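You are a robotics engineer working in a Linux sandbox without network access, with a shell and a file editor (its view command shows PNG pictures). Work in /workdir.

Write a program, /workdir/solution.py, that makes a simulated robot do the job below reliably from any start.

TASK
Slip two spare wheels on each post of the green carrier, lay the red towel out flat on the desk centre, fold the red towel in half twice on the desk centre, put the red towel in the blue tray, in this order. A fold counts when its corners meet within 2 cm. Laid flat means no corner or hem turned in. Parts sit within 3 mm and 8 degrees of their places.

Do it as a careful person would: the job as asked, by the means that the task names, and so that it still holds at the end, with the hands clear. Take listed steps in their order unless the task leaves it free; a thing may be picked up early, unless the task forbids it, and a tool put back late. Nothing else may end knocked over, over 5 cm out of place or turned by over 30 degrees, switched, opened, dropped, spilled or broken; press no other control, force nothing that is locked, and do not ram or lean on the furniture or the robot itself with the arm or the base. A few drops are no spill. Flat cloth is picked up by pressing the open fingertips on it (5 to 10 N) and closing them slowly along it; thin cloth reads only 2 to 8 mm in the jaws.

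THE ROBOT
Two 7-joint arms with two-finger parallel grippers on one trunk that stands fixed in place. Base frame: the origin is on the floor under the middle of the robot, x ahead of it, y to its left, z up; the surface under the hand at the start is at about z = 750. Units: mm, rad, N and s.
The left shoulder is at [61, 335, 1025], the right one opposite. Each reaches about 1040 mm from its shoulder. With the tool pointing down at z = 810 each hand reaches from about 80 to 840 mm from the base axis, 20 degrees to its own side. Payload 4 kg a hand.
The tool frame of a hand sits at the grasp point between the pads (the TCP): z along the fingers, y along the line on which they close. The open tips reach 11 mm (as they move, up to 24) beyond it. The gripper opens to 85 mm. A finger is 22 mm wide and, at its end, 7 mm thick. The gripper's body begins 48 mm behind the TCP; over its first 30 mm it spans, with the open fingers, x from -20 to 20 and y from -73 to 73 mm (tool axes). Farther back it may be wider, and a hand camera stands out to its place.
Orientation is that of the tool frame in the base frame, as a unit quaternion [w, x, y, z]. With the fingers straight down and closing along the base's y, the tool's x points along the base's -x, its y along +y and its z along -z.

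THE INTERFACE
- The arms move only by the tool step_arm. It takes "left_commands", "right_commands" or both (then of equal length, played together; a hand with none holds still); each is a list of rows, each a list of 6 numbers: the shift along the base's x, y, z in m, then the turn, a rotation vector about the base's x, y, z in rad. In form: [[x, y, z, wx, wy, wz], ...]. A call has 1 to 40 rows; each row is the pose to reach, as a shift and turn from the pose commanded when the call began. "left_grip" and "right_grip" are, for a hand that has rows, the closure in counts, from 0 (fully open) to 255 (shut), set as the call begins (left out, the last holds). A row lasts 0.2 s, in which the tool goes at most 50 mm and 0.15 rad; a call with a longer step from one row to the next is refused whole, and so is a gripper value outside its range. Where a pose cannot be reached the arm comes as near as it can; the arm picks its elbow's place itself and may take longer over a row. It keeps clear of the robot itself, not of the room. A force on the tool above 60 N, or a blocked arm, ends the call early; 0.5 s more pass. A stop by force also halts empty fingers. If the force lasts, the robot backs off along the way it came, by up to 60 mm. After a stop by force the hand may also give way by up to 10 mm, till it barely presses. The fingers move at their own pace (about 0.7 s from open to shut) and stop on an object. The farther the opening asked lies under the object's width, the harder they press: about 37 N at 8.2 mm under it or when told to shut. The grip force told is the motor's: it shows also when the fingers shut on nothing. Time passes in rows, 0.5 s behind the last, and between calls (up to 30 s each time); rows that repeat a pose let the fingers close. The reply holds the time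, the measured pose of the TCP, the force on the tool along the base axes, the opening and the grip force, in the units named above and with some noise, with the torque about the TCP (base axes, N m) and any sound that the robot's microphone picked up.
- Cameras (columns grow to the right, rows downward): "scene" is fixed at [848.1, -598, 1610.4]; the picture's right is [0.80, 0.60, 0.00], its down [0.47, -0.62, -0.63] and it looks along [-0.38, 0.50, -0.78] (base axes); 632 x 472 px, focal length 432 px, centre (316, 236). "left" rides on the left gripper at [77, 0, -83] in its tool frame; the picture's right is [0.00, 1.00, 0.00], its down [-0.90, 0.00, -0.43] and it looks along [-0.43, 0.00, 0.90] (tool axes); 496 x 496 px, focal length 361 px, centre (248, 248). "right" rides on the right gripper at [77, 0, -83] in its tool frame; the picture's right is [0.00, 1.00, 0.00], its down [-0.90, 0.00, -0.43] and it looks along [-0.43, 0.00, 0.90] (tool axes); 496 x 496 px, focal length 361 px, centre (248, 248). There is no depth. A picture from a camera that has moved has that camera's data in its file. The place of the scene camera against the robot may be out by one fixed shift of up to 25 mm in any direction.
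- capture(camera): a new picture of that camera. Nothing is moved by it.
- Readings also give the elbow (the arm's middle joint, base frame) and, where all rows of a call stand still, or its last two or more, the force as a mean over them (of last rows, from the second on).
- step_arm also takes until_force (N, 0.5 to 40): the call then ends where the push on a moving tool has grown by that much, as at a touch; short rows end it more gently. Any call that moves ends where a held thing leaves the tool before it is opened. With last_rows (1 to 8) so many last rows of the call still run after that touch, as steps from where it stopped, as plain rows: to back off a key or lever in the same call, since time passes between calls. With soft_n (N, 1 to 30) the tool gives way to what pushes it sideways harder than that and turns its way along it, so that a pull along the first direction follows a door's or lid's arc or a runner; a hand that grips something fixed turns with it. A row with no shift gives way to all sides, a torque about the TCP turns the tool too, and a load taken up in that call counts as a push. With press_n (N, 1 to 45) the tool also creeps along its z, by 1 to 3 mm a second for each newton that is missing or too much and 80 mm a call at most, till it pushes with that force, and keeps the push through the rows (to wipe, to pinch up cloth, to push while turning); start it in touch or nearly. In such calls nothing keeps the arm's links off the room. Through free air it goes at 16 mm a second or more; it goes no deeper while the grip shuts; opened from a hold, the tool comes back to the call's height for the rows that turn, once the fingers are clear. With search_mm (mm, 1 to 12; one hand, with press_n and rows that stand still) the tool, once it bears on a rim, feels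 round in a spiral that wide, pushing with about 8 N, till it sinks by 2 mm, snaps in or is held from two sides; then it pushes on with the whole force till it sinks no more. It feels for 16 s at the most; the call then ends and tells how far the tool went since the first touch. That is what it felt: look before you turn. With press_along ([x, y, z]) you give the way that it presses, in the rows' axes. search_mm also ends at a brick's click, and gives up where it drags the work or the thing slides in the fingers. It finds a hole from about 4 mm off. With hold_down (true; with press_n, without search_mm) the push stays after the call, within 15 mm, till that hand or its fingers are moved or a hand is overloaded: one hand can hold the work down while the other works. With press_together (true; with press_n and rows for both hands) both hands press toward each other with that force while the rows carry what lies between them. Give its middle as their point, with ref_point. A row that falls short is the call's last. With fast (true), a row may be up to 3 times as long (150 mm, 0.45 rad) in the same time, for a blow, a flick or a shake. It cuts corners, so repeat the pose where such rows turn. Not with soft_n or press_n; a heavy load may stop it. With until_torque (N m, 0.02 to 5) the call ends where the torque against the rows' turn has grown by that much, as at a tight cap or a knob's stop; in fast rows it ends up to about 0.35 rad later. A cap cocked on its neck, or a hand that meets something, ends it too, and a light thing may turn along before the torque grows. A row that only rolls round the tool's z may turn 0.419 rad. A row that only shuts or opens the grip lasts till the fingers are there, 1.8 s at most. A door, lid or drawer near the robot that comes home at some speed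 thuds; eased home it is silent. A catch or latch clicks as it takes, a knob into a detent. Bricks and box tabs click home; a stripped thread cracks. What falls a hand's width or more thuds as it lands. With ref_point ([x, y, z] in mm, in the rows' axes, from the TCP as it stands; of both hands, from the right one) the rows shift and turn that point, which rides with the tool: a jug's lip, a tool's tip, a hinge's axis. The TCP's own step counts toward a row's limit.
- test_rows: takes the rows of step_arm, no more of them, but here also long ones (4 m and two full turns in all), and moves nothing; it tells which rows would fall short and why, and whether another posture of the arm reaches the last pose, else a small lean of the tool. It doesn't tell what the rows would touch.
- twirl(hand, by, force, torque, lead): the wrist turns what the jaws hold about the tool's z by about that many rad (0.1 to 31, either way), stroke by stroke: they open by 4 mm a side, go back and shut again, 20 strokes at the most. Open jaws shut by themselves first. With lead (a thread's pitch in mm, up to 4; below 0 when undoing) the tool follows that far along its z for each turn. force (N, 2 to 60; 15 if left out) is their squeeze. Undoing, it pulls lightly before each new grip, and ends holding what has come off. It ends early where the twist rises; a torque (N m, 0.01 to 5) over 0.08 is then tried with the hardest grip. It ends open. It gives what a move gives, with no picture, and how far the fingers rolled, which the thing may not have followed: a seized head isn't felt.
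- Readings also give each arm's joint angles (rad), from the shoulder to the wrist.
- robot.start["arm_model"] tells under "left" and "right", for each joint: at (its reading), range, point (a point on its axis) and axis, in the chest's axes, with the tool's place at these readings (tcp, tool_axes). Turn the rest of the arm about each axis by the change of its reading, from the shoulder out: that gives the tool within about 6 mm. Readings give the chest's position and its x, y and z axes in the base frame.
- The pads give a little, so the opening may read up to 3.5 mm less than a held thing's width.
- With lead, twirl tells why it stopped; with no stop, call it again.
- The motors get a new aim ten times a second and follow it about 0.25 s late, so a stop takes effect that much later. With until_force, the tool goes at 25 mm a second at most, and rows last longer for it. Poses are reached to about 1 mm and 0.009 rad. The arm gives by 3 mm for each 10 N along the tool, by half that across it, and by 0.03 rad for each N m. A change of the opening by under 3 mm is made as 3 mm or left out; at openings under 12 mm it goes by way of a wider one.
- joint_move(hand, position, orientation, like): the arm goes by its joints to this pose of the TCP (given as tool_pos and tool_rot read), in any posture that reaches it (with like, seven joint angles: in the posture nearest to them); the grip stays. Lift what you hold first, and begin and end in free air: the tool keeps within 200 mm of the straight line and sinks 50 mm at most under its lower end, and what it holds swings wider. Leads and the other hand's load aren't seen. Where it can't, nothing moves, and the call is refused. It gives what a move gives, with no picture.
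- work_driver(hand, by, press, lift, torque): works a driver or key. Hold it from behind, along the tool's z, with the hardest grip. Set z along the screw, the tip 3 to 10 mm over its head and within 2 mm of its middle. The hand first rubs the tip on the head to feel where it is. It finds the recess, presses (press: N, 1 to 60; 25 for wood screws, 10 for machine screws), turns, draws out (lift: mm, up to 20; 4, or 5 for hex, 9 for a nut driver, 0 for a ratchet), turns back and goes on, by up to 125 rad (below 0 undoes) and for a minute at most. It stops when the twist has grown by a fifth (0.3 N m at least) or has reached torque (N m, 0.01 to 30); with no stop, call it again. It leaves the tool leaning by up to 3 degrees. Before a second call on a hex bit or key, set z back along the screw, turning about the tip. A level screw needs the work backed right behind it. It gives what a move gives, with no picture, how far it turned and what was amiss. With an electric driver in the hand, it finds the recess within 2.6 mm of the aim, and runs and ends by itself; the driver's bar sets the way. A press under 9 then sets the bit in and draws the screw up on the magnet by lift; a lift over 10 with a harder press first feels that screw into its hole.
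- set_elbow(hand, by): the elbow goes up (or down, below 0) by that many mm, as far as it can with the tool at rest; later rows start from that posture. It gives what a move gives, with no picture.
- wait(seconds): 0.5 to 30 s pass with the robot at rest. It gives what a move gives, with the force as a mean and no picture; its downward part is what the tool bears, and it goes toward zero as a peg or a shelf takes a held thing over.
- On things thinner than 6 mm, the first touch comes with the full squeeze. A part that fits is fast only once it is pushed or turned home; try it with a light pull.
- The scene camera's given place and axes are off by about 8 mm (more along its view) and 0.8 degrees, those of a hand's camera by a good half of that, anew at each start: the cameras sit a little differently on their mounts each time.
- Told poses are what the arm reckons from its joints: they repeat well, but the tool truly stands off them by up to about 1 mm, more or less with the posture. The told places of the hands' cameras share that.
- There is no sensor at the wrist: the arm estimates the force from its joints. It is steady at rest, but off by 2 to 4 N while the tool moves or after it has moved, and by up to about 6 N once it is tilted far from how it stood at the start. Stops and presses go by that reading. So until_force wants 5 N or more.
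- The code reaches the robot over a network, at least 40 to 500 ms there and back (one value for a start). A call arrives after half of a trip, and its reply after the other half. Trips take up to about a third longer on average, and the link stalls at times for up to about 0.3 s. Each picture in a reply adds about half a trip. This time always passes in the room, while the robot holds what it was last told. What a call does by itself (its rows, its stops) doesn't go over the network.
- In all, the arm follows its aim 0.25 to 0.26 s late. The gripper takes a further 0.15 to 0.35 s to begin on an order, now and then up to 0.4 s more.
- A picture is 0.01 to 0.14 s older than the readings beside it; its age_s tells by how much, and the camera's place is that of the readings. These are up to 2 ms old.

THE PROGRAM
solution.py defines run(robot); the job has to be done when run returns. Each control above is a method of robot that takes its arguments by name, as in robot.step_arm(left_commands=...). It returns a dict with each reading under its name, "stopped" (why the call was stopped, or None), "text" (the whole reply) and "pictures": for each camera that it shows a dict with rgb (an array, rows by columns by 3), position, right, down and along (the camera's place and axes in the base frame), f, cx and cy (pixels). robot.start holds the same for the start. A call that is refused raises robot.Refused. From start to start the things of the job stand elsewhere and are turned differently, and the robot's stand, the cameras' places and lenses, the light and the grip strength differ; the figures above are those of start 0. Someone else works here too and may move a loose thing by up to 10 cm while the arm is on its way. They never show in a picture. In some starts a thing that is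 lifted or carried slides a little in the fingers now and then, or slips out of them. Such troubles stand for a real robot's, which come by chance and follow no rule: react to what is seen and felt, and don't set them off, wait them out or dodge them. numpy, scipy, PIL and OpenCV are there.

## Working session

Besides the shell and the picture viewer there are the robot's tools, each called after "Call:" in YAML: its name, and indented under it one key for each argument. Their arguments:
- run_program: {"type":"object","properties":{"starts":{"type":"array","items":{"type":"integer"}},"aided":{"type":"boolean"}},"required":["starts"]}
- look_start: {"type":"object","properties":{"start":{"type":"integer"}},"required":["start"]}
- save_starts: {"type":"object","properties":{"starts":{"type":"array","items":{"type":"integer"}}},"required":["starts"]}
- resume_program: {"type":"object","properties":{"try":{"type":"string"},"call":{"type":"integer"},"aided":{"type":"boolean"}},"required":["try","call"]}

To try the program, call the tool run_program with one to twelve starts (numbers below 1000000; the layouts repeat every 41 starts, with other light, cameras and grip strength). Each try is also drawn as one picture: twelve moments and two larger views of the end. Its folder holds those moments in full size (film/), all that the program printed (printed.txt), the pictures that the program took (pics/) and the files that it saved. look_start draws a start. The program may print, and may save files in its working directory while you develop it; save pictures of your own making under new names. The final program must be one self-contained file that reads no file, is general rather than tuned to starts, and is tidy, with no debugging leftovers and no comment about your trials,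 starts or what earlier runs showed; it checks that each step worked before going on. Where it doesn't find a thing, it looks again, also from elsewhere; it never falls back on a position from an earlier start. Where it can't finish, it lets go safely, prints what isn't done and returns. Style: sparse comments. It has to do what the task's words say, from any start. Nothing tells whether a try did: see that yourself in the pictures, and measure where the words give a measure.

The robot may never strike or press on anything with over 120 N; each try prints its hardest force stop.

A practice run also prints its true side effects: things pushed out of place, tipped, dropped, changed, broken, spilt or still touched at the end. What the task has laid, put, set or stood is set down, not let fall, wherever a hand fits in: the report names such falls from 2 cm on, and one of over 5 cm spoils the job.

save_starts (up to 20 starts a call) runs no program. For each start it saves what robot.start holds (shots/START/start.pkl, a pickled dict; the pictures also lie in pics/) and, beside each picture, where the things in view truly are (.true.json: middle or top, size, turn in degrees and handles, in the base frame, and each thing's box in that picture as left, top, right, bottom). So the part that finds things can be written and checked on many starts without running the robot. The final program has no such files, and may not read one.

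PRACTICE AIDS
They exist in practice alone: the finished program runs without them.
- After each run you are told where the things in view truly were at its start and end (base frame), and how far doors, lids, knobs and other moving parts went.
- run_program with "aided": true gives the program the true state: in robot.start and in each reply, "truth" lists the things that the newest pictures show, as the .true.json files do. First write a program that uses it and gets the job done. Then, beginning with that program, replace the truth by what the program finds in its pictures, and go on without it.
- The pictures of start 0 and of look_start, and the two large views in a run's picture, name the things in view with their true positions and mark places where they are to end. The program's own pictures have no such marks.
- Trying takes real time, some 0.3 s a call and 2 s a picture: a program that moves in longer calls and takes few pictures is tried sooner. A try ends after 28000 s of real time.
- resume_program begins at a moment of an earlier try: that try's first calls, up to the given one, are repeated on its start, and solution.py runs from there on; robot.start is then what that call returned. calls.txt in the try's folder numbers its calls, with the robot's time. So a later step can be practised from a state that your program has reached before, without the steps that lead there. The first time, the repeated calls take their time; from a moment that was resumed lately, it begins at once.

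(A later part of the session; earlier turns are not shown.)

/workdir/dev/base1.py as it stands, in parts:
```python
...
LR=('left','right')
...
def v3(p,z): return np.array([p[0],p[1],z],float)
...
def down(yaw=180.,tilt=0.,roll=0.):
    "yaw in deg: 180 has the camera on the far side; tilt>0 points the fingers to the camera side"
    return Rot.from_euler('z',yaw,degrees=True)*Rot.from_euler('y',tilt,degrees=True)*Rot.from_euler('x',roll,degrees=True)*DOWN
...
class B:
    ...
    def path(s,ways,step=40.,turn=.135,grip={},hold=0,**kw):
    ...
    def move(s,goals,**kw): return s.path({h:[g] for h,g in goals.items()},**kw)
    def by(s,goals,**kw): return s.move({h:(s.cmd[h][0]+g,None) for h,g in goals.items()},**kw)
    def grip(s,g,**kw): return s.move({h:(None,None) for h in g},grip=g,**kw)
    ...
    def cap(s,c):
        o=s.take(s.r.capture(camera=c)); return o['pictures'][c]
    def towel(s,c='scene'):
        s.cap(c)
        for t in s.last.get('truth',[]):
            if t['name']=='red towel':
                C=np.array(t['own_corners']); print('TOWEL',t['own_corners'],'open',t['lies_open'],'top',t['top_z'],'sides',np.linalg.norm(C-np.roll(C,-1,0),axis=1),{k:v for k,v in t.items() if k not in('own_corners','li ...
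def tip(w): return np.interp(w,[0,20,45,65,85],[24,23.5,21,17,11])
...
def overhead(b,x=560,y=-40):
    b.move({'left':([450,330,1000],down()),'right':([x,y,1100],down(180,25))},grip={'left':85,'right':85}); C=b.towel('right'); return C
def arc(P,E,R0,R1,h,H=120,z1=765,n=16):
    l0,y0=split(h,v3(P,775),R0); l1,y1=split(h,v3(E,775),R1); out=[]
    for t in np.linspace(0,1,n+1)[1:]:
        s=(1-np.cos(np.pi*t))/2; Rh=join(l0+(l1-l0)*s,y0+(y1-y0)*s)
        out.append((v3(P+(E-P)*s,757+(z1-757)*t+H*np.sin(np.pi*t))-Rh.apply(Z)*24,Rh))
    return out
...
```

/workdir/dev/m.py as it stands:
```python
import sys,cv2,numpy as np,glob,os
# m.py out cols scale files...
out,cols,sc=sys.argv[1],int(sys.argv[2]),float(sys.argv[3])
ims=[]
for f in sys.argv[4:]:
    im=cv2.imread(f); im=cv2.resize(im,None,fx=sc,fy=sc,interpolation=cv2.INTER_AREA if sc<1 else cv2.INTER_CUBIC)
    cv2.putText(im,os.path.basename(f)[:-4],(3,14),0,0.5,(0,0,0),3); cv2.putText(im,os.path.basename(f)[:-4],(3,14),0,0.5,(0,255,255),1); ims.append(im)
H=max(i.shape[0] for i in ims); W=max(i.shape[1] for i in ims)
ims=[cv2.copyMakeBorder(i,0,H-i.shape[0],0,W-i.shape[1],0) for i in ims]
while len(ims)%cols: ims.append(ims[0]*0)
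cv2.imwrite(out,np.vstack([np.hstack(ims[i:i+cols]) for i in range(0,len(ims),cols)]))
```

View /workdir/v/a.png

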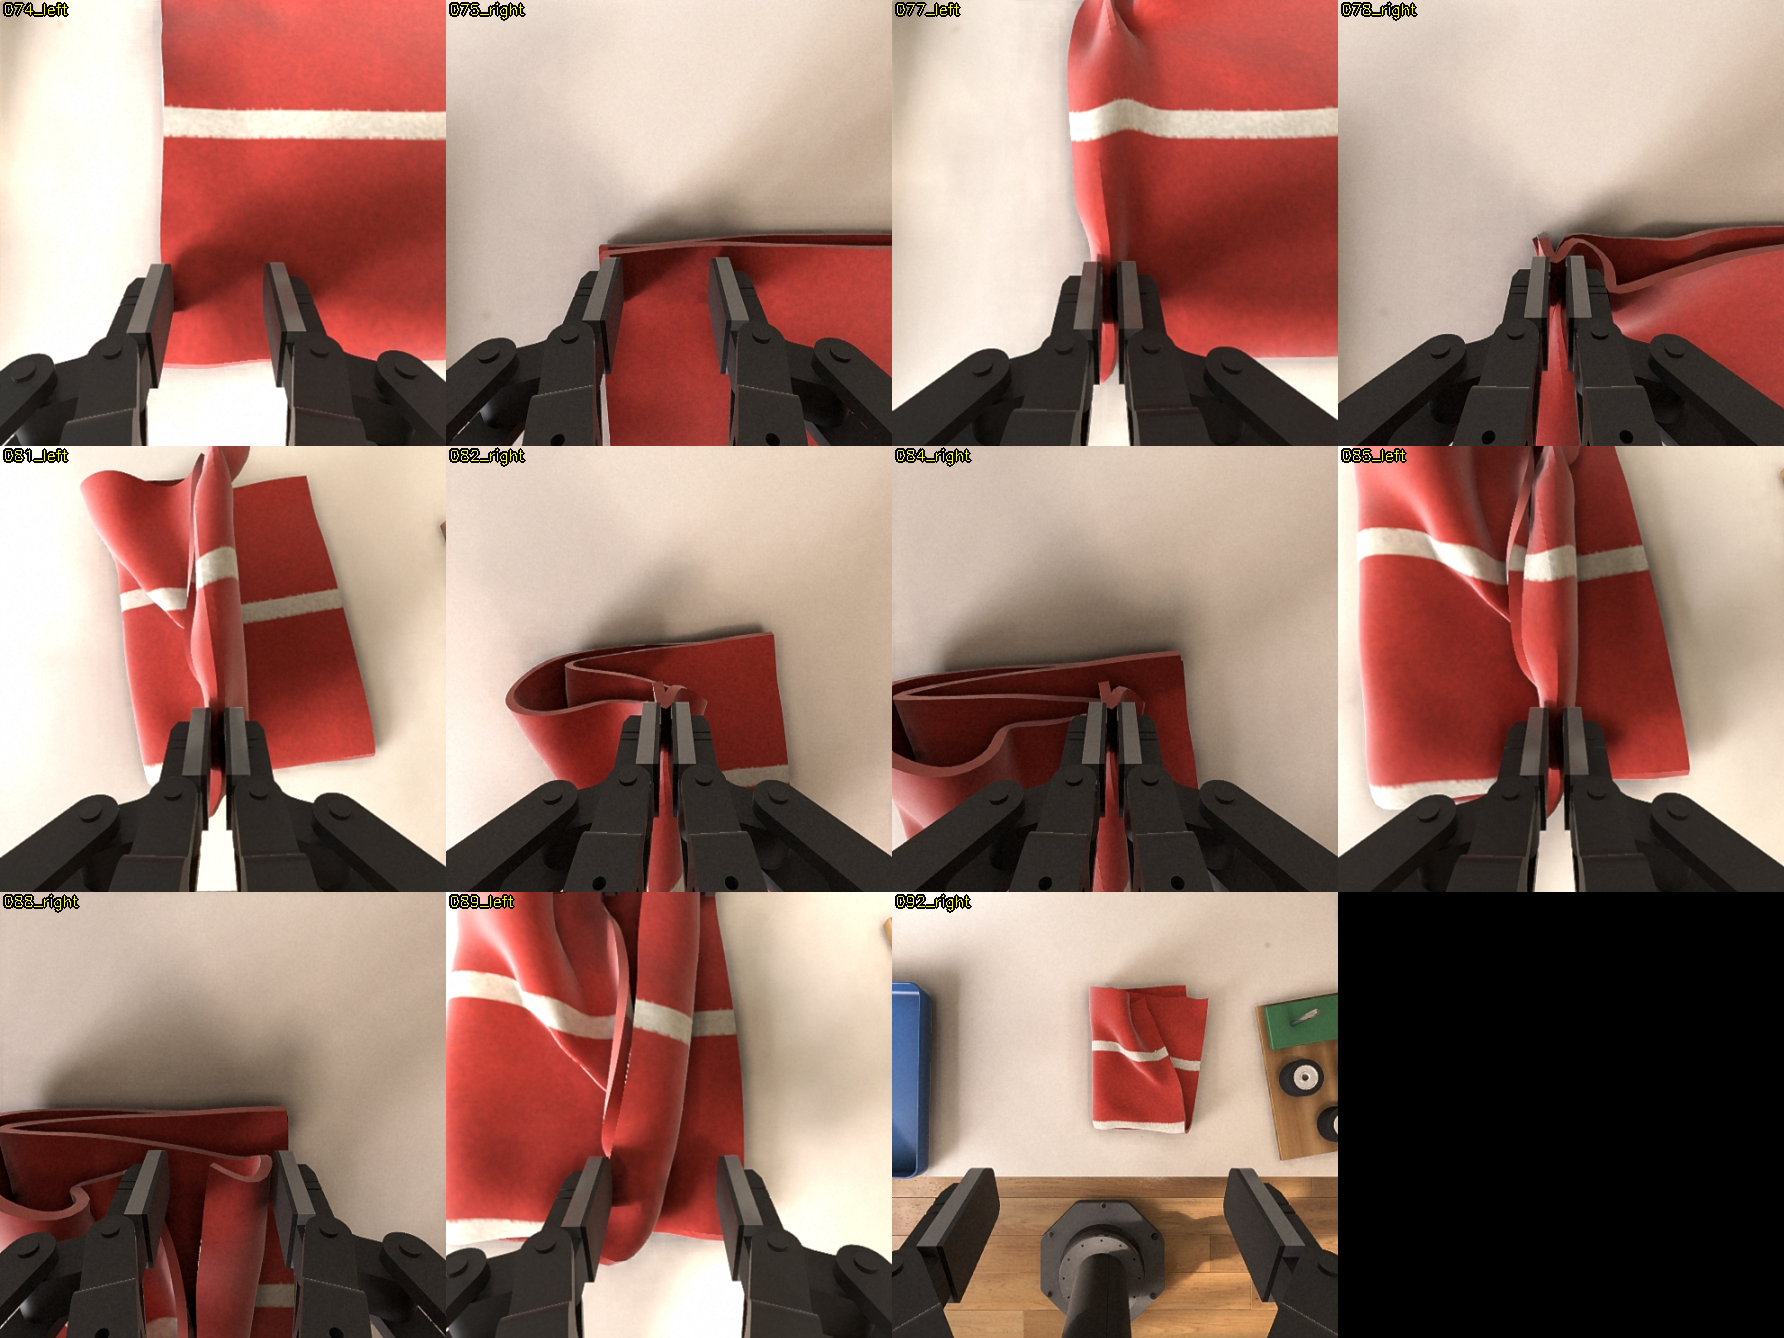

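```bash
cd /workdir && cat > dev/e7.py <<'EOF'
def slowpinch(b,h,p,R,w,force,steps,pics=True,z=750):
    def tcp(p,R,zz): return v3(p,zz)-R.apply(Z)*tip(w)+Z*(11*abs(R.apply([1,0,0])[2])+(w/2+7)*abs(R.apply([0,1,0])[2]))
    b.move({h:(tcp(p,R,z+40),R)},grip={h:w},hold=2)
    b.move({h:(tcp(p,R,z+9),R)},hold=2)
    b.move({h:(None,None)},press_n=force,hold=5,press_along=[0,0,-1])
    b.cap(h)
    for s in steps:
        b.move({h:(None,None)},press_n=force,hold=2,press_along=[0,0,-1],grip={h:s})
        if pics: b.cap(h)
def run(robot):
    b=B(robot)
    C=b.towel('right')
    x1=(C[0][0]+C[3][0])/2; y1=(C[0][1]+C[3][1])/2; x2=(C[1][0]+C[2][0])/2; y2=(C[1][1]+C[2][1])/2
    b.move({'right':([600,0,950],down(180,10))})
    slowpinch(b,'right',[x2-12,y2+16],down(180,0),40,7,[32,24,16,0])
    b.by({'right':[0,0,25]}); b.towel('right')
    b.grip({'right':40}); b.by({'right':[0,0,60]})
    b.move({'left':([600,200,950],down(180,10)),'right':([550,-250,950],down(180,10))})
    C=b.towel('left');x1=(C[0][0]+C[3][0])/2; y1=(C[0][1]+C[3][1])/2
    slowpinch(b,'left',[x1-12,y1-32],down(180,0),44,7,[34,24,16,0])
    b.by({'left':[0,0,25]}); b.towel('left')
EOF
cat dev/base1.py dev/e7.py > solution.py
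cat > dev/crop.py <<'EOF'
import sys,cv2,numpy as np,os
# crop.py out cols x0 y0 x1 y1 scale files
out,cols=sys.argv[1],int(sys.argv[2]); x0,y0,x1,y1=map(int,sys.argv[3:7]); sc=float(sys.argv[7]); ims=[]
for f in sys.argv[8:]:
    im=cv2.imread(f)[y0:y1,x0:x1]; im=cv2.resize(im,None,fx=sc,fy=sc,interpolation=cv2.INTER_CUBIC)
    im=(255*(im/255.)**.75).astype(np.uint8)
    cv2.putText(im,os.path.basename(f)[:-4],(3,14),0,0.5,(0,0,0),3); cv2.putText(im,os.path.basename(f)[:-4],(3,14),0,0.5,(0,255,255),1); ims.append(im)
while len(ims)%cols: ims.append(ims[0]*0)
cv2.imwrite(out,np.vstack([np.hstack(ims[i:i+cols]) for i in range(0,len(ims),cols)]))
EOF
```

```text
(no output)
```

Call:
resume_program:
  try: "runs/012_start2"
  call: 50
  aided: true

```text
start 2: the program ran to its end; ended at 119 s after 34 calls; force stops 0; side effects: pit towel is still touched; picture: runs/015_start2/film.png
truly, at the start (base frame, mm): green wheel carrier middle [679.0, -324.0, 789.0], turned -80.0 degrees; white-rimmed spare wheel middle [535.0, -349.0, 768.0], turned 3.0 degrees; white-rimmed spare wheel middle [528.0, -427.0, 768.0], turned 77.0 degrees; white-rimmed spare wheel middle [598.0, -295.0, 768.0], turned -80.0 degrees; white-rimmed spare wheel middle [612.0, -378.0, 768.0], turned -80.0 degrees; red towel middle [638.0, 28.0, 769.0], its own corners [[626.0, 72.0, 753.0], [529.0, -14.0, 759.0], [742.0, -64.0, 753.0], [630.0, 166.0, 753.0]], 29% lying open; desk centre top [665.0, -40.0, 750.0], turned -90.0 degrees; pit tray top [595.0, 316.0, 754.0], turned -91.0 degrees; small plywood board middle [605.0, -337.0, 753.0], turned -80.0 degrees
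truly, at the end (base frame, mm): green wheel carrier middle [679.0, -324.0, 789.0], turned -80.0 degrees; white-rimmed spare wheel middle [535.0, -349.0, 768.0], turned 3.0 degrees; white-rimmed spare wheel middle [528.0, -427.0, 768.0], turned 77.0 degrees; white-rimmed spare wheel middle [598.0, -295.0, 768.0], turned -80.0 degrees; white-rimmed spare wheel middle [612.0, -378.0, 768.0], turned -80.0 degrees; red towel middle [636.0, -34.0, 758.0], its own corners [[729.0, 71.0, 763.0], [732.0, -167.0, 759.0], [728.0, -167.0, 753.0], [727.0, 67.0, 754.0]], 49% lying open; desk centre top [665.0, -40.0, 750.0], turned -90.0 degrees; pit tray top [595.0, 316.0, 754.0], turned -91.0 degrees; 2 mm black hex key middle [900.0, 75.0, 751.0], turned -102.0 degrees; small plywood board middle [605.0, -337.0, 753.0], turned -80.0 degrees; small screwdriver middle [835.0, 314.0, 758.0], turned 7.0 degrees; thread lock tube middle [929.0, 238.0, 756.0], turned 39.0 degrees; white cap middle [910.0, 261.0, 758.0], turned 39.0 degrees; blue tray middle [595.0, 316.0, 765.0], turned -91.0 degrees; drive cup middle [1004.0, 132.0, 756.0], turned 47.0 degrees; 3 mm silver hex key middle [812.0, 359.0, 751.0], turned -10.0 degrees
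 err 0.5  ('r', [600.4, -0.0, 949.7], [-0.8, 0.8, -0.7], 84.2)
move 1s clk 84.1 err 0.5  ('r', [703.3, -151.8, 811.3], [-0.4, 0.6, 0.2], 40.3)
move 2s clk 85.4 err 0.6  ('r', [703.3, -151.7, 781.0], [-1.1, 0.1, 0.5], 40.7)
move 5s clk 87.3 err 3.2  ('r', [704.2, -151.2, 777.6], [-1.4, -0.2, 6.9], 41.0)
move 4s clk 89.2 err 2.2  ('r', [704.3, -149.4, 778.9], [-1.2, 1.1, 7.2], 31.7)
move 4s clk 91.0 err 0.8  ('r', [704.8, -149.7, 779.4], [-0.9, 1.3, 6.8], 26.3)
move 5s clk 93.0 err 0.4  ('r', [704.4, -149.5, 779.4], [-1.2, 1.3, 7.1], 18.7)
move 7s clk 95.8 err 0.6  ('r', [704.2, -150.0, 779.6], [-1.3, 1.6, 6.3], 4.3)
move 3s clk 97.1 err 6.0  ('r', [703.3, -151.8, 798.9], [-0.3, 0.6, -0.6], 4.3)
   SHORT ["right joints allow a turn about the tool's z of: [2.967, -3.665]"] [([0.127, 1.131, -0.419, 0.827, 0.398, 1.246, -0.447], [437.1, -287.1, 1207.0])]
TOWEL [[725.0, 89.0, 759.0], [718.0, -152.0, 780.0], [714.0, -185.0, 753.0], [727.0, 91.0, 753.0]] open 0.5 top 793.0 sides [242.   42.8 276.3   6.6] {'centre': [629.0, -43.0, 757.0]}
move 3s clk 98.8 err 0.3  ('r', [703.3, -151.8, 799.2], [-0.2, 0.6, -0.7], 40.3)
move 2s clk 99.9 err 1.0  ('r', [702.3, -151.7, 859.1], [-0.2, 1.1, -0.7], 40.3)
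move 2s clk 102.6 err 1.2  ('l', [600.5, 201.0, 950.1], [-0.6, 0.4, 0.2], 85.0) ('r', [549.5, -249.2, 950.7], [-0.5, -0.5, -1.0], 40.3)
TOWEL [[725.0, 89.0, 759.0], [719.0, -184.0, 759.0], [715.0, -184.0, 753.0], [727.0, 91.0, 753.0]] open 0.51 top 766.0 sides [273.1   7.2 275.3   6.6] {'centre': [629.0, -43.0, 756.0]}
move 2s clk 106.0 err 0.9  ('l', [714.5, 58.0, 811.8], [-1.0, 0.4, -0.9], 43.6)
move 2s clk 107.2 err 1.3  ('l', [714.6, 59.0, 780.6], [1.5, 0.4, 0.8], 43.6)
move 4s clk 109.2 err 2.1  ('l', [715.2, 57.9, 778.4], [0.5, 0.8, 7.0], 43.6)
move 4s clk 111.1 err 1.8  ('l', [715.6, 56.6, 779.6], [1.5, -0.4, 7.0], 34.6)
move 5s clk 113.1 err 0.9  ('l', [715.5, 57.1, 780.3], [1.0, -0.5, 7.2], 24.8)
move 5s clk 115.2 err 0.5  ('l', [715.9, 57.1, 780.6], [0.7, -0.5, 7.2], 20.5)
move 7s clk 117.3 err 0.5  ('l', [715.7, 57.5, 780.9], [0.2, -0.6, 7.0], 8.6)
move 4s clk 118.5 err 7.4  ('l', [714.0, 58.1, 798.7], [0.8, -0.6, 0.3], 8.6)
   SHORT ["left joints allow a turn about the tool's z of: [3.665, -2.793]"] [([0.349, 1.246, -0.199, 0.503, 0.187, 1.398, -0.447], [435.9, 199.1, 1159.9])]
TOWEL [[729.0, 71.0, 763.0], [732.0, -167.0, 759.0], [728.0, -167.0, 753.0], [727.0, 66.0, 754.0]] open 0.49 top 792.0 sides [238.1   7.2 233.   10.5] {'centre': [636.0, -34.0, 758.0]}
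```

```bash
cd /workdir && python dev/crop.py v/a.png 4 140 200 360 420 2 $(ls runs/015_start2/pics/*.png | tail -14)
```

```text
(no output)
```

View /workdir/v/a.png

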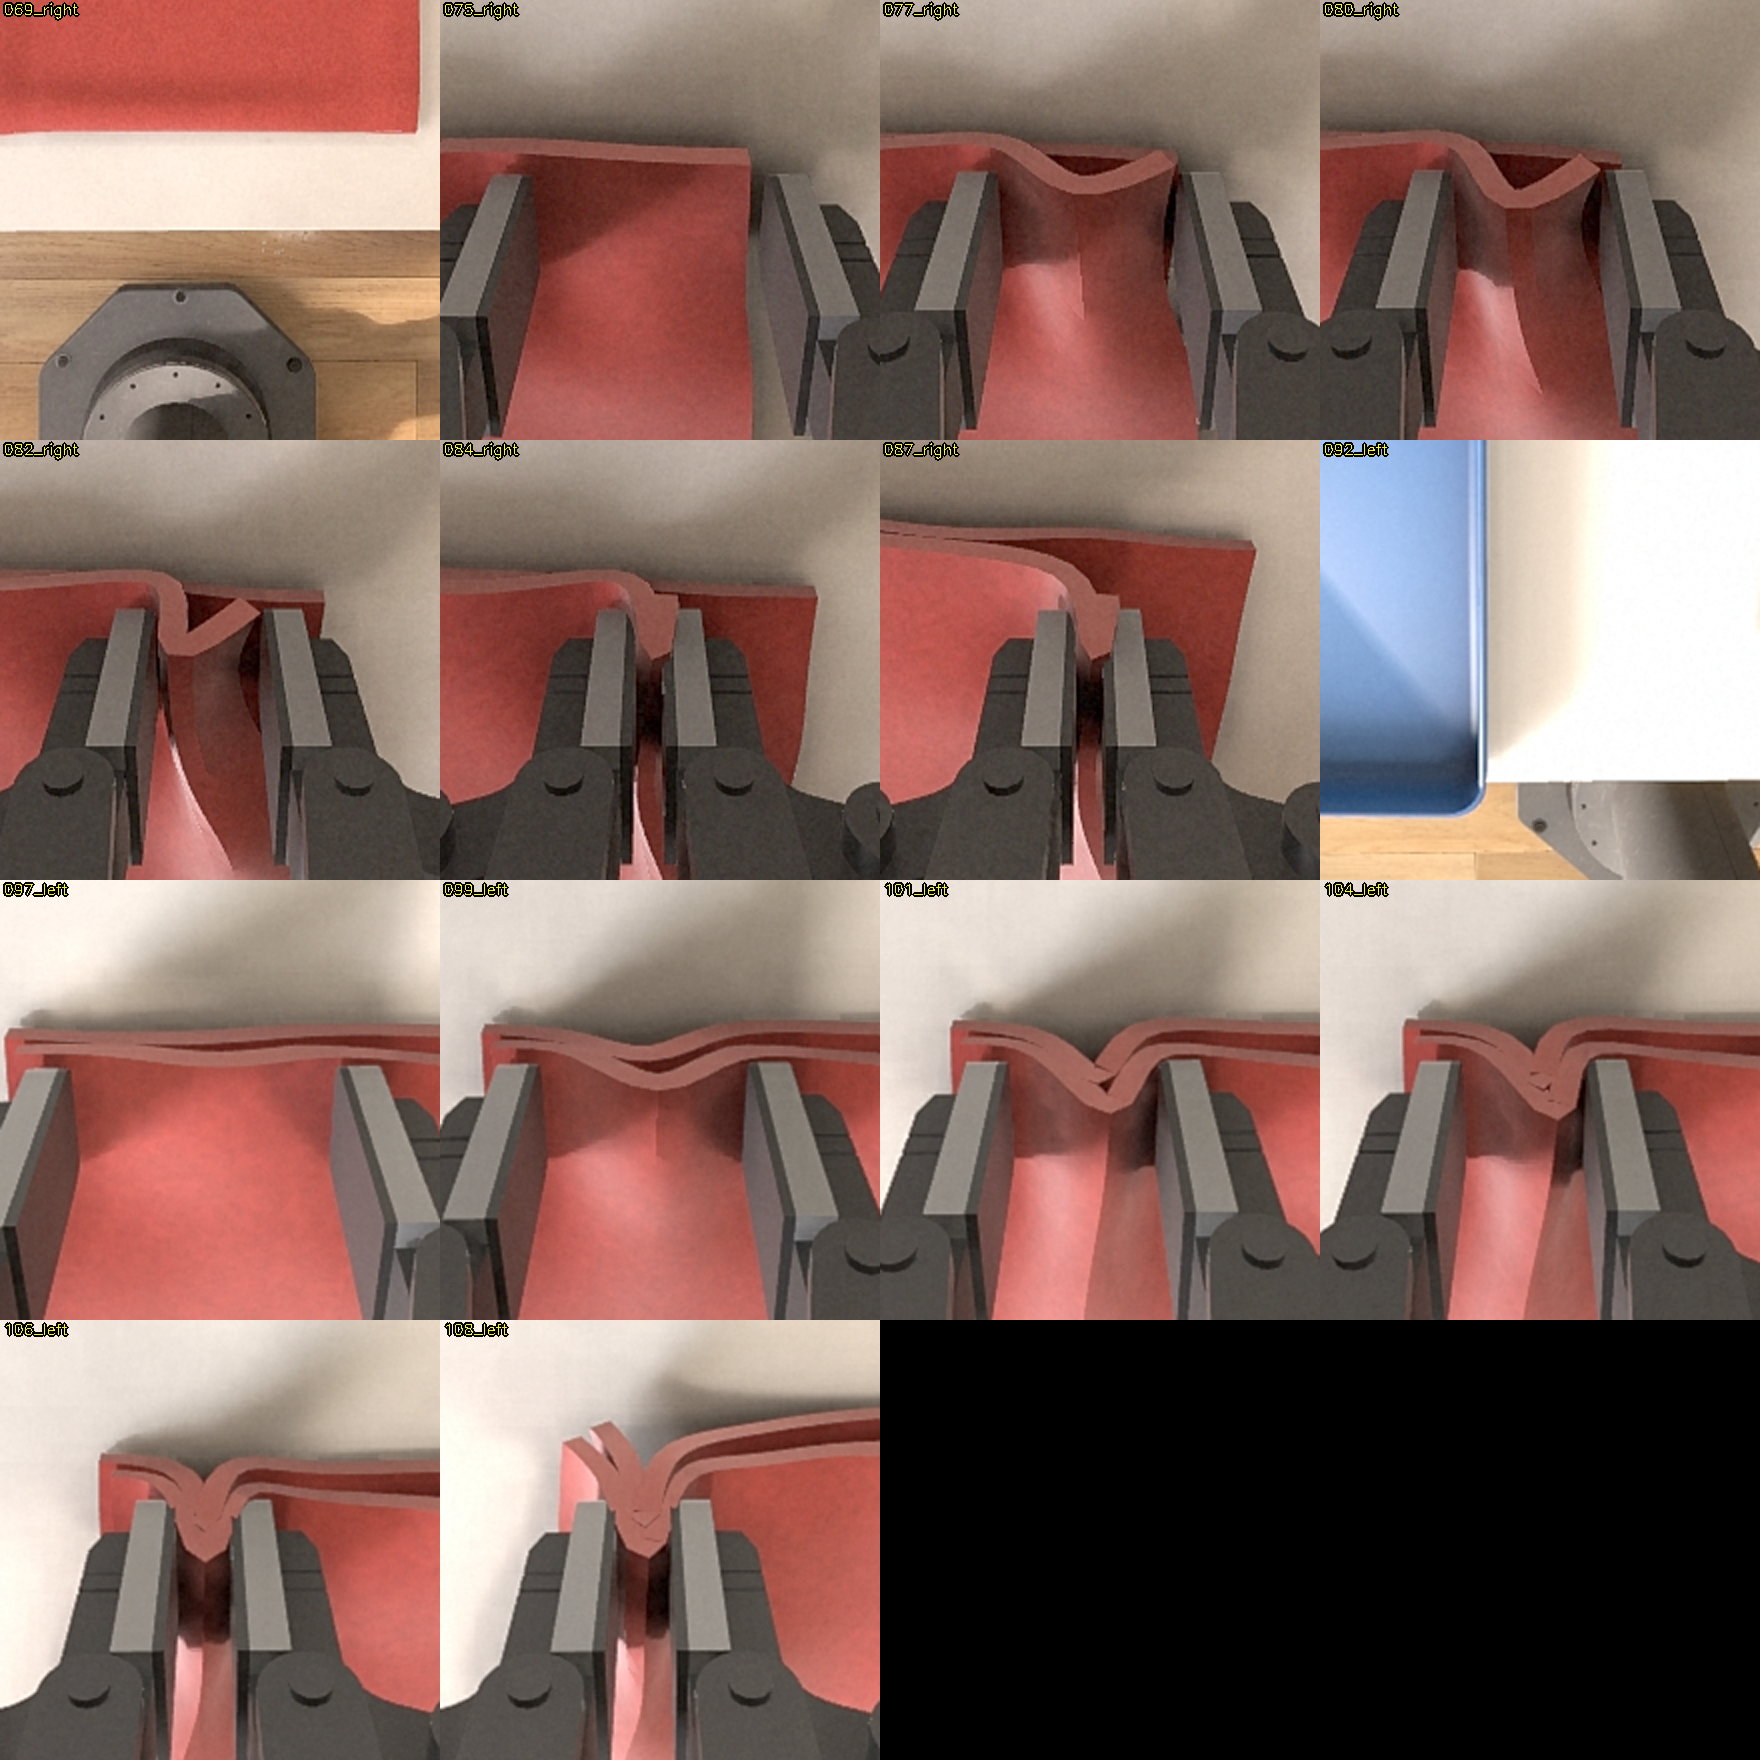

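```bash
cd /workdir && cat >> dev/base1.py <<'EOF'
def pinch3(b,G,w=44,force=7.,z=750,high=50,steps=(32,20,0)):
    def tcp(p,R,zz): return v3(p,zz)-R.apply(Z)*tip(w)+Z*(11*abs(R.apply([1,0,0])[2])+(w/2+7)*abs(R.apply([0,1,0])[2]))
    b.move({h:(tcp(p,R,z+high),R) for h,(p,R) in G.items()},grip={h:w for h in G})
    b.move({h:(tcp(p,R,z+10),R) for h,(p,R) in G.items()},hold=1)
    b.move({h:(None,None) for h in G},press_n=force,hold=5,press_along=[0,0,-1])
    for s in steps: b.move({h:(None,None) for h in G},press_n=force,hold=1,press_along=[0,0,-1],grip={h:s for h in G})
EOF
sed -i 's/err>6/err>14/g' dev/base1.py
cat > dev/e6.py <<'EOF'
def run(robot):
    b=B(robot)
    C=b.towel('right')
    x1=(C[0][0]+C[3][0])/2; y1=(C[0][1]+C[3][1])/2; x2=(C[1][0]+C[2][0])/2; y2=(C[1][1]+C[2][1])/2
    R={'left':down(180,38),'right':down(180,20)}
    w=44; ins=34
    P={'left':np.array([x1-155,y1-ins]),'right':np.array([x1-8,y1-ins])}
    pinch3(b,{h:(P[h],R[h]) for h in LR},w=w,high=50)
    b.towel('left'); b.cap('right')
    R1={'left':down(180,38),'right':down(180,15)}
    E={'left':np.array([x2-155,y2+60]),'right':np.array([x2-8,y2+60])}
    A={h:arc(P[h],E[h],R[h],R1[h],h,H=70,z1=775) for h in LR}
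    b.path({h:A[h][:10] for h in LR},step=30); C=b.towel('left'); b.cap('right')
    y2=(C[1][1]+C[2][1])/2; x2=(C[1][0]+C[2][0])/2
    E={'left':np.array([x2-155,y2+42]),'right':np.array([x2-8,y2+42])}
    A={h:arc(P[h],E[h],R[h],R1[h],h,H=70,z1=775) for h in LR}
    b.path({h:A[h][10:] for h in LR},step=30); b.towel('right'); b.cap('left')
    b.grip({'left':50,'right':50}); b.towel('right'); b.cap('left')
    b.by({h:[0,-15,60] for h in LR})
    C=overhead(b,520)
EOF
cat dev/base1.py dev/e6.py > solution.py
```

```text
(no output)
```

Call:
resume_program:
  try: "runs/012_start2"
  call: 50
  aided: true

```text
start 2: the program ran to its end; ended at 107 s after 21 calls; force stops 0; side effects: none; picture: runs/016_start2/film.png
truly, at the start (base frame, mm): green wheel carrier middle [679.0, -324.0, 789.0], turned -80.0 degrees; white-rimmed spare wheel middle [535.0, -349.0, 768.0], turned 3.0 degrees; white-rimmed spare wheel middle [528.0, -427.0, 768.0], turned 77.0 degrees; white-rimmed spare wheel middle [598.0, -295.0, 768.0], turned -80.0 degrees; white-rimmed spare wheel middle [612.0, -378.0, 768.0], turned -80.0 degrees; red towel middle [638.0, 28.0, 769.0], its own corners [[626.0, 72.0, 753.0], [529.0, -14.0, 759.0], [742.0, -64.0, 753.0], [630.0, 166.0, 753.0]], 29% lying open; desk centre top [665.0, -40.0, 750.0], turned -90.0 degrees; pit tray top [595.0, 316.0, 754.0], turned -91.0 degrees; small plywood board middle [605.0, -337.0, 753.0], turned -80.0 degrees
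truly, at the end (base frame, mm): green wheel carrier middle [679.0, -324.0, 789.0], turned -80.0 degrees; white-rimmed spare wheel middle [535.0, -349.0, 768.0], turned 3.0 degrees; white-rimmed spare wheel middle [528.0, -427.0, 768.0], turned 77.0 degrees; white-rimmed spare wheel middle [598.0, -295.0, 768.0], turned -80.0 degrees; white-rimmed spare wheel middle [612.0, -378.0, 768.0], turned -80.0 degrees; red towel middle [628.0, -76.0, 765.0], its own corners [[723.0, -73.0, 784.0], [726.0, -128.0, 761.0], [721.0, -128.0, 753.0], [721.0, -67.0, 779.0]], 24% lying open; desk centre top [665.0, -40.0, 750.0], turned -90.0 degrees; pit tray top [595.0, 316.0, 754.0], turned -91.0 degrees; blue tray middle [595.0, 316.0, 765.0], turned -91.0 degrees; small screwdriver middle [835.0, 314.0, 758.0], turned 7.0 degrees; 3 mm silver hex key middle [812.0, 359.0, 751.0], turned -10.0 degrees
truly, parts that move: right suspension arm turns from 0 (shut) to 22 (open) degrees: -0 at the start, -0 to -0 on the way, -0 at the end
0, 753.0], [713.0, 107.0, 753.0]] open 0.52 top 767.0 sides [273.1  11.7 274.    6.6] {'centre': [623.0, -34.0, 756.0]}
move 2s clk 83.5 err 0.7  ('l', [544.2, 72.4, 822.9], [-2.4, 0.6, 0.3], 43.9) ('r', [696.8, 71.7, 824.2], [-3.2, 0.4, -1.3], 43.6)
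move 2s clk 84.6 err 0.5  ('l', [544.1, 72.4, 783.3], [-2.5, 0.3, 1.2], 43.9) ('r', [696.6, 72.5, 783.5], [-0.3, 0.7, -0.8], 43.6)
move 5s clk 86.5 err 3.9  ('l', [543.8, 72.4, 780.3], [-2.9, 0.1, 6.8], 43.9) ('r', [697.7, 72.7, 779.9], [-2.7, 0.3, 6.9], 43.9)
move 4s clk 88.1 err 1.7  ('l', [544.6, 72.0, 780.9], [-2.4, 0.2, 7.9], 34.6) ('r', [699.1, 72.5, 780.8], [-1.9, 0.0, 7.9], 34.9)
move 4s clk 89.6 err 0.8  ('l', [544.8, 72.3, 781.6], [-1.7, 0.1, 8.2], 24.8) ('r', [698.9, 72.4, 781.6], [-1.0, -0.2, 7.1], 25.2)
move 8s clk 91.7 err 0.9  ('l', [545.2, 71.8, 781.9], [-1.4, -0.7, 7.2], 7.2) ('r', [699.2, 73.0, 782.2], [-2.2, -0.7, 7.4], 8.6)
TOWEL [[716.0, 90.0, 756.0], [724.0, -150.0, 764.0], [720.0, -149.0, 753.0], [717.0, 92.0, 752.0]] open 0.46 top 776.0 sides [240.3  11.7 241.    4.6] {'centre': [627.0, -20.0, 756.0]}
move 13s clk 95.7 err 9.0  ('l', [543.9, -50.6, 849.2], [-1.1, 1.1, 1.1], 7.2) ('r', [696.7, -52.7, 847.3], [-1.8, 1.0, -0.5], 8.3)
TOWEL [[714.0, -39.0, 812.0], [724.0, -149.0, 764.0], [719.0, -148.0, 753.0], [713.0, -40.0, 803.0]] open 0.27 top 840.0 sides [120.4  12.1 119.2   9.1] {'centre': [626.0, -68.0, 779.0]}
move 7s clk 98.1 err 5.9  ('l', [552.4, -108.5, 799.4], [-0.3, 0.4, 11.4], 7.2) ('r', [706.1, -106.7, 796.3], [-2.0, 1.5, 8.7], 8.3)
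TOWEL [[722.0, -89.0, 769.0], [725.0, -148.0, 763.0], [720.0, -148.0, 753.0], [720.0, -86.0, 766.0]] open 0.23 top 793.0 sides [59.4 11.2 63.3  4.7] {'centre': [629.0, -91.0, 764.0]}
move 14s clk 101.8 err 10.0  ('l', [552.9, -110.0, 803.2], [-1.6, 0.2, -0.2], 49.7) ('r', [706.0, -106.6, 800.5], [-1.0, 1.5, 0.4], 49.3)
TOWEL [[721.0, -68.0, 778.0], [727.0, -127.0, 761.0], [722.0, -127.0, 753.0], [718.0, -65.0, 773.0]] open 0.24 top 793.0 sides [61.7  9.4 65.3  6.6] {'centre': [628.0, -76.0, 765.0]}
move 3s clk 103.6 err 8.9  ('l', [550.8, -120.1, 851.8], [-0.1, 0.0, -0.7], 49.7) ('r', [705.2, -122.8, 849.6], [-0.8, 0.2, -1.0], 49.3)
move 2s clk 106.9 err 9.3  ('l', [449.7, 331.9, 998.8], [0.7, -0.8, -0.6], 85.0) ('r', [517.7, -40.8, 1091.0], [-2.4, 0.0, -1.7], 85.3)
TOWEL [[723.0, -73.0, 784.0], [726.0, -128.0, 761.0], [721.0, -128.0, 753.0], [721.0, -67.0, 779.0]] open 0.24 top 796.0 sides [59.7  9.4 66.3  8.1] {'centre': [628.0, -76.0, 765.0]}
```

```bash
cd /workdir && cat runs/016_start2/printed.txt | head -8 && python dev/m.py v/a.png 3 1 $(ls runs/016_start2/pics/*.png | tail -9)
```

```text
TOWEL [[711.0, 105.0, 759.0], [717.0, -168.0, 764.0], [713.0, -167.0, 753.0], [713.0, 107.0, 753.0]] open 0.52 top 767.0 sides [273.1  11.7 274.    6.6] {'centre': [623.0, -34.0, 756.0]}
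move 2s clk 83.5 err 0.7  ('l', [544.2, 72.4, 822.9], [-2.4, 0.6, 0.3], 43.9) ('r', [696.8, 71.7, 824.2], [-3.2, 0.4, -1.3], 43.6)
move 2s clk 84.6 err 0.5  ('l', [544.1, 72.4, 783.3], [-2.5, 0.3, 1.2], 43.9) ('r', [696.6, 72.5, 783.5], [-0.3, 0.7, -0.8], 43.6)
move 5s clk 86.5 err 3.9  ('l', [543.8, 72.4, 780.3], [-2.9, 0.1, 6.8], 43.9) ('r', [697.7, 72.7, 779.9], [-2.7, 0.3, 6.9], 43.9)
move 4s clk 88.1 err 1.7  ('l', [544.6, 72.0, 780.9], [-2.4, 0.2, 7.9], 34.6) ('r', [699.1, 72.5, 780.8], [-1.9, 0.0, 7.9], 34.9)
move 4s clk 89.6 err 0.8  ('l', [544.8, 72.3, 781.6], [-1.7, 0.1, 8.2], 24.8) ('r', [698.9, 72.4, 781.6], [-1.0, -0.2, 7.1], 25.2)
move 8s clk 91.7 err 0.9  ('l', [545.2, 71.8, 781.9], [-1.4, -0.7, 7.2], 7.2) ('r', [699.2, 73.0, 782.2], [-2.2, -0.7, 7.4], 8.6)
TOWEL [[716.0, 90.0, 756.0], [724.0, -150.0, 764.0], [720.0, -149.0, 753.0], [717.0, 92.0, 752.0]] open 0.46 top 776.0 sides [240.3  11.7 241.    4.6] {'centre': [627.0, -20.0, 756.0]}
```

View /workdir/v/a.png

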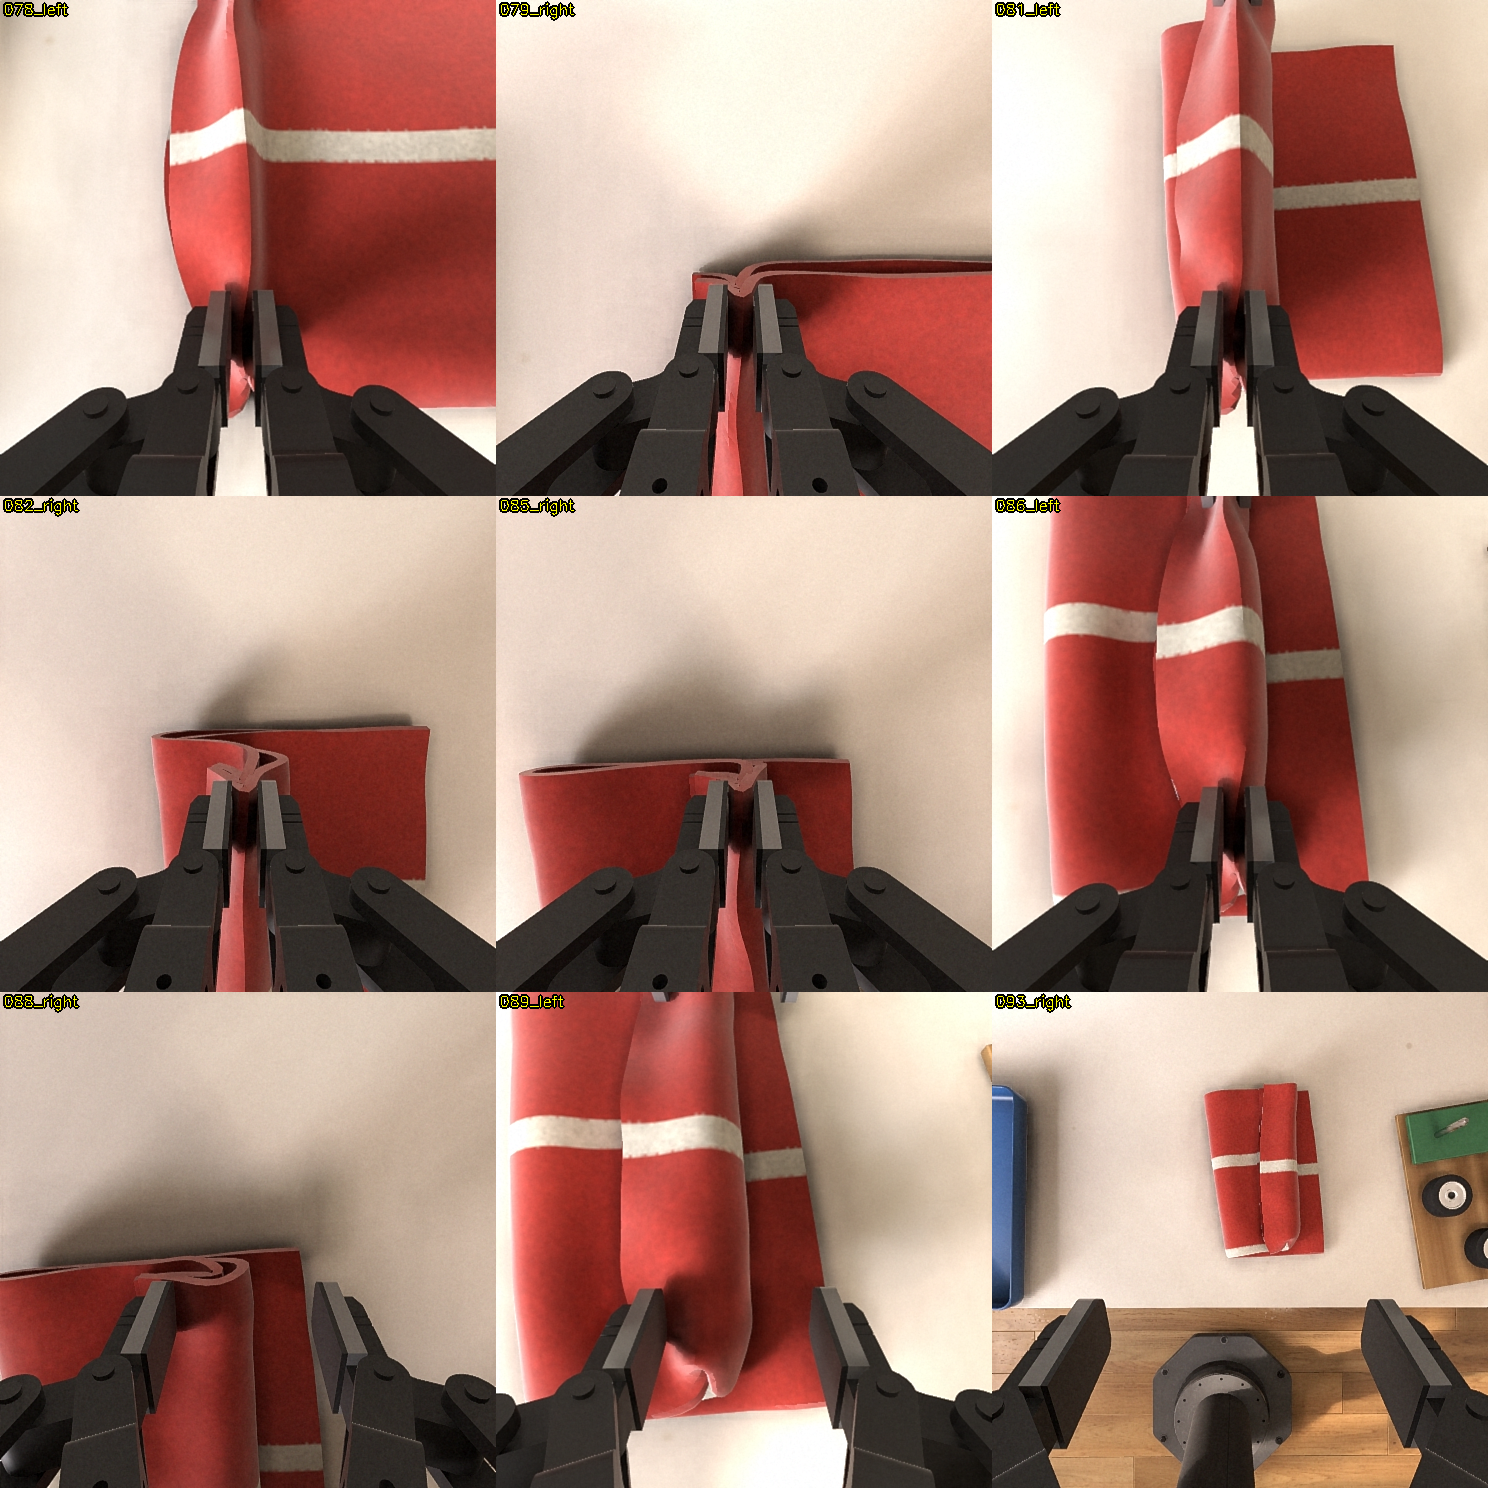

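```bash
cd /workdir && cat > dev/e8.py <<'EOF'
def run(robot):
    b=B(robot)
    C=b.towel('right')
    x1=(C[0][0]+C[3][0])/2; y1=(C[0][1]+C[3][1])/2; x2=(C[1][0]+C[2][0])/2; y2=(C[1][1]+C[2][1])/2
    R={'left':down(180,38),'right':down(180,15)}
    x=(x1+x2)/2; y=(y1+y2)/2
    P={'left':np.array([x-155,y]),'right':np.array([x-12,y])}
    pinch3(b,{h:(P[h],R[h]) for h in LR},w=44,high=50)
    b.towel('left'); b.cap('right')
    def at(dy,z): return {h:(v3(P[h]+[0,dy],750+z)-24*R[h].apply(Z),R[h]) for h in LR}
    def go(*w,**k): b.path({h:[at(*q)[h] for q in w] for h in LR},**k)
    go((0,150),(-80,150),step=25); b.towel('left'); b.cap('right')
    go((-70,128),(-30,108),(20,70),step=15); b.towel('left'); b.cap('right')
    go((60,35),(85,22),step=15,hold=2); b.towel('left'); b.cap('right')
    b.grip({'left':35,'right':35}); b.towel('right'); b.cap('left')
    b.by({h:[0,10,60] for h in LR})
    C=overhead(b,520)
EOF
cat dev/base1.py dev/e8.py > solution.py
```

```text
(no output)
```

Call:
resume_program:
  try: "runs/012_start2"
  call: 50
  aided: true

```text
start 2: the program ran to its end; ended at 112 s after 24 calls; force stops 0; side effects: none; picture: runs/017_start2/film.png
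truly, at the start (base frame, mm): green wheel carrier middle [679.0, -324.0, 789.0], turned -80.0 degrees; white-rimmed spare wheel middle [535.0, -349.0, 768.0], turned 3.0 degrees; white-rimmed spare wheel middle [528.0, -427.0, 768.0], turned 77.0 degrees; white-rimmed spare wheel middle [598.0, -295.0, 768.0], turned -80.0 degrees; white-rimmed spare wheel middle [612.0, -378.0, 768.0], turned -80.0 degrees; red towel middle [638.0, 28.0, 769.0], its own corners [[626.0, 72.0, 753.0], [529.0, -14.0, 759.0], [742.0, -64.0, 753.0], [630.0, 166.0, 753.0]], 29% lying open; desk centre top [665.0, -40.0, 750.0], turned -90.0 degrees; pit tray top [595.0, 316.0, 754.0], turned -91.0 degrees; small plywood board middle [605.0, -337.0, 753.0], turned -80.0 degrees
truly, at the end (base frame, mm): green wheel carrier middle [679.0, -324.0, 789.0], turned -80.0 degrees; white-rimmed spare wheel middle [535.0, -349.0, 768.0], turned 3.0 degrees; white-rimmed spare wheel middle [528.0, -427.0, 768.0], turned 77.0 degrees; white-rimmed spare wheel middle [598.0, -295.0, 768.0], turned -80.0 degrees; white-rimmed spare wheel middle [612.0, -378.0, 768.0], turned -80.0 degrees; red towel middle [622.0, -9.0, 762.0], its own corners [[714.0, -54.0, 754.0], [713.0, -83.0, 771.0], [712.0, -79.0, 763.0], [716.0, -73.0, 755.0]], 27% lying open; desk centre top [665.0, -40.0, 750.0], turned -90.0 degrees; pit tray top [595.0, 316.0, 754.0], turned -91.0 degrees; blue tray middle [595.0, 316.0, 765.0], turned -91.0 degrees; small screwdriver middle [835.0, 314.0, 758.0], turned 7.0 degrees; 3 mm silver hex key middle [812.0, 359.0, 751.0], turned -10.0 degrees
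truly, parts that move: right suspension arm turns from 0 (shut) to 22 (open) degrees: -0 at the start, -0 to -0 on the way, -0 at the end
 [-2.5, -0.3, -0.1], 43.9) ('r', [696.1, -30.8, 782.8], [-1.8, 0.8, -0.4], 43.6)
move 8s clk 86.0 err 3.7  ('l', [546.1, -30.5, 780.0], [-1.6, 0.2, 7.0], 43.9) ('r', [696.7, -30.7, 779.6], [-2.5, -0.3, 6.0], 43.9)
move 6s clk 87.7 err 1.8  ('l', [546.3, -30.8, 780.5], [-2.3, 0.8, 8.1], 34.6) ('r', [697.6, -29.2, 780.2], [-1.9, -0.4, 7.4], 33.1)
move 5s clk 89.2 err 1.2  ('l', [546.4, -30.9, 781.6], [-1.8, 0.8, 6.6], 25.2) ('r', [698.0, -29.4, 781.3], [-1.8, -0.3, 7.8], 22.3)
move 12s clk 91.5 err 0.9  ('l', [546.7, -31.6, 782.1], [-2.1, -0.8, 7.2], 7.9) ('r', [697.8, -29.6, 781.7], [-1.8, -0.1, 6.8], 9.7)
TOWEL [[720.0, 88.0, 759.0], [723.0, -150.0, 764.0], [719.0, -149.0, 753.0], [721.0, 90.0, 753.0]] open 0.45 top 775.0 sides [238.1  11.7 239.    6.4] {'centre': [627.0, -31.0, 757.0]}
move 19s clk 95.5 err 8.3  ('l', [543.1, -109.4, 915.8], [-1.1, 1.4, 1.3], 7.9) ('r', [693.6, -111.9, 915.1], [-2.1, 1.4, -1.5], 9.4)
TOWEL [[717.0, -98.0, 777.0], [714.0, -142.0, 776.0], [715.0, -117.0, 765.0], [718.0, -104.0, 766.0]] open 0.1 top 908.0 sides [44.1 27.3 13.4 12.6] {'centre': [624.0, -112.0, 833.0]}
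move 15s clk 99.5 err 7.2  ('l', [543.4, -8.7, 835.7], [-2.3, -0.5, 0.7], 7.9) ('r', [693.5, -11.7, 836.3], [-0.3, 2.4, -1.5], 9.4)
TOWEL [[715.0, -65.0, 753.0], [714.0, -125.0, 761.0], [712.0, -112.0, 754.0], [716.0, -101.0, 753.0]] open 0.24 top 829.0 sides [60.5 14.9 11.7 36. ] {'centre': [623.0, -48.0, 779.0]}
move 13s clk 102.4 err 4.4  ('l', [544.1, 55.8, 791.0], [-0.5, 0.2, 6.1], 7.9) ('r', [694.1, 53.2, 791.1], [-0.6, -1.8, 1.7], 9.4)
TOWEL [[715.0, -43.0, 754.0], [714.0, -71.0, 772.0], [714.0, -68.0, 764.0], [717.0, -61.0, 755.0]] open 0.26 top 784.0 sides [33.3  8.5 11.8 18.1] {'centre': [623.0, 2.0, 762.0]}
move 7s clk 105.2 err 4.6  ('l', [544.0, 56.7, 790.5], [-0.9, 0.4, 1.8], 36.7) ('r', [693.7, 53.3, 791.0], [-1.4, 0.0, -1.3], 36.4)
TOWEL [[714.0, -54.0, 754.0], [713.0, -83.0, 771.0], [712.0, -79.0, 763.0], [716.0, -73.0, 755.0]] open 0.27 top 781.0 sides [33.6  9.  10.8 19.1] {'centre': [622.0, -9.0, 762.0]}
move 4s clk 107.6 err 7.3  ('l', [542.6, 65.5, 846.7], [-1.1, 0.0, 0.4], 37.1) ('r', [693.5, 62.3, 848.4], [-1.9, 0.2, -1.0], 36.4)
move 2s clk 111.1 err 8.0  ('l', [449.0, 331.0, 996.0], [0.1, -0.7, 0.0], 85.0) ('r', [518.3, -40.7, 1092.2], [-1.4, 0.0, 0.0], 85.0)
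TOWEL [[714.0, -54.0, 754.0], [713.0, -83.0, 771.0], [712.0, -79.0, 763.0], [716.0, -73.0, 755.0]] open 0.27 top 782.0 sides [33.6  9.  10.8 19.1] {'centre': [622.0, -9.0, 762.0]}
```

```bash
cd /workdir && cat runs/017_start2/printed.txt | head -8 && python dev/m.py v/a.png 4 .9 $(ls runs/017_start2/pics/*.png | tail -11)
```

```text
TOWEL [[711.0, 105.0, 759.0], [717.0, -168.0, 764.0], [713.0, -167.0, 753.0], [713.0, 107.0, 753.0]] open 0.52 top 767.0 sides [273.1  11.7 274.    6.6] {'centre': [623.0, -34.0, 756.0]}
move 4s clk 83.0 err 0.9  ('l', [545.3, -30.7, 823.1], [-2.1, -0.4, 0.5], 43.9) ('r', [696.9, -30.8, 823.5], [-3.4, 1.3, -1.5], 43.6)
move 2s clk 84.2 err 0.7  ('l', [546.0, -30.3, 783.5], [-2.5, -0.3, -0.1], 43.9) ('r', [696.1, -30.8, 782.8], [-1.8, 0.8, -0.4], 43.6)
move 8s clk 86.0 err 3.7  ('l', [546.1, -30.5, 780.0], [-1.6, 0.2, 7.0], 43.9) ('r', [696.7, -30.7, 779.6], [-2.5, -0.3, 6.0], 43.9)
move 6s clk 87.7 err 1.8  ('l', [546.3, -30.8, 780.5], [-2.3, 0.8, 8.1], 34.6) ('r', [697.6, -29.2, 780.2], [-1.9, -0.4, 7.4], 33.1)
move 5s clk 89.2 err 1.2  ('l', [546.4, -30.9, 781.6], [-1.8, 0.8, 6.6], 25.2) ('r', [698.0, -29.4, 781.3], [-1.8, -0.3, 7.8], 22.3)
move 12s clk 91.5 err 0.9  ('l', [546.7, -31.6, 782.1], [-2.1, -0.8, 7.2], 7.9) ('r', [697.8, -29.6, 781.7], [-1.8, -0.1, 6.8], 9.7)
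TOWEL [[720.0, 88.0, 759.0], [723.0, -150.0, 764.0], [719.0, -149.0, 753.0], [721.0, 90.0, 753.0]] open 0.45 top 775.0 sides [238.1  11.7 239.    6.4] {'centre': [627.0, -31.0, 757.0]}
```

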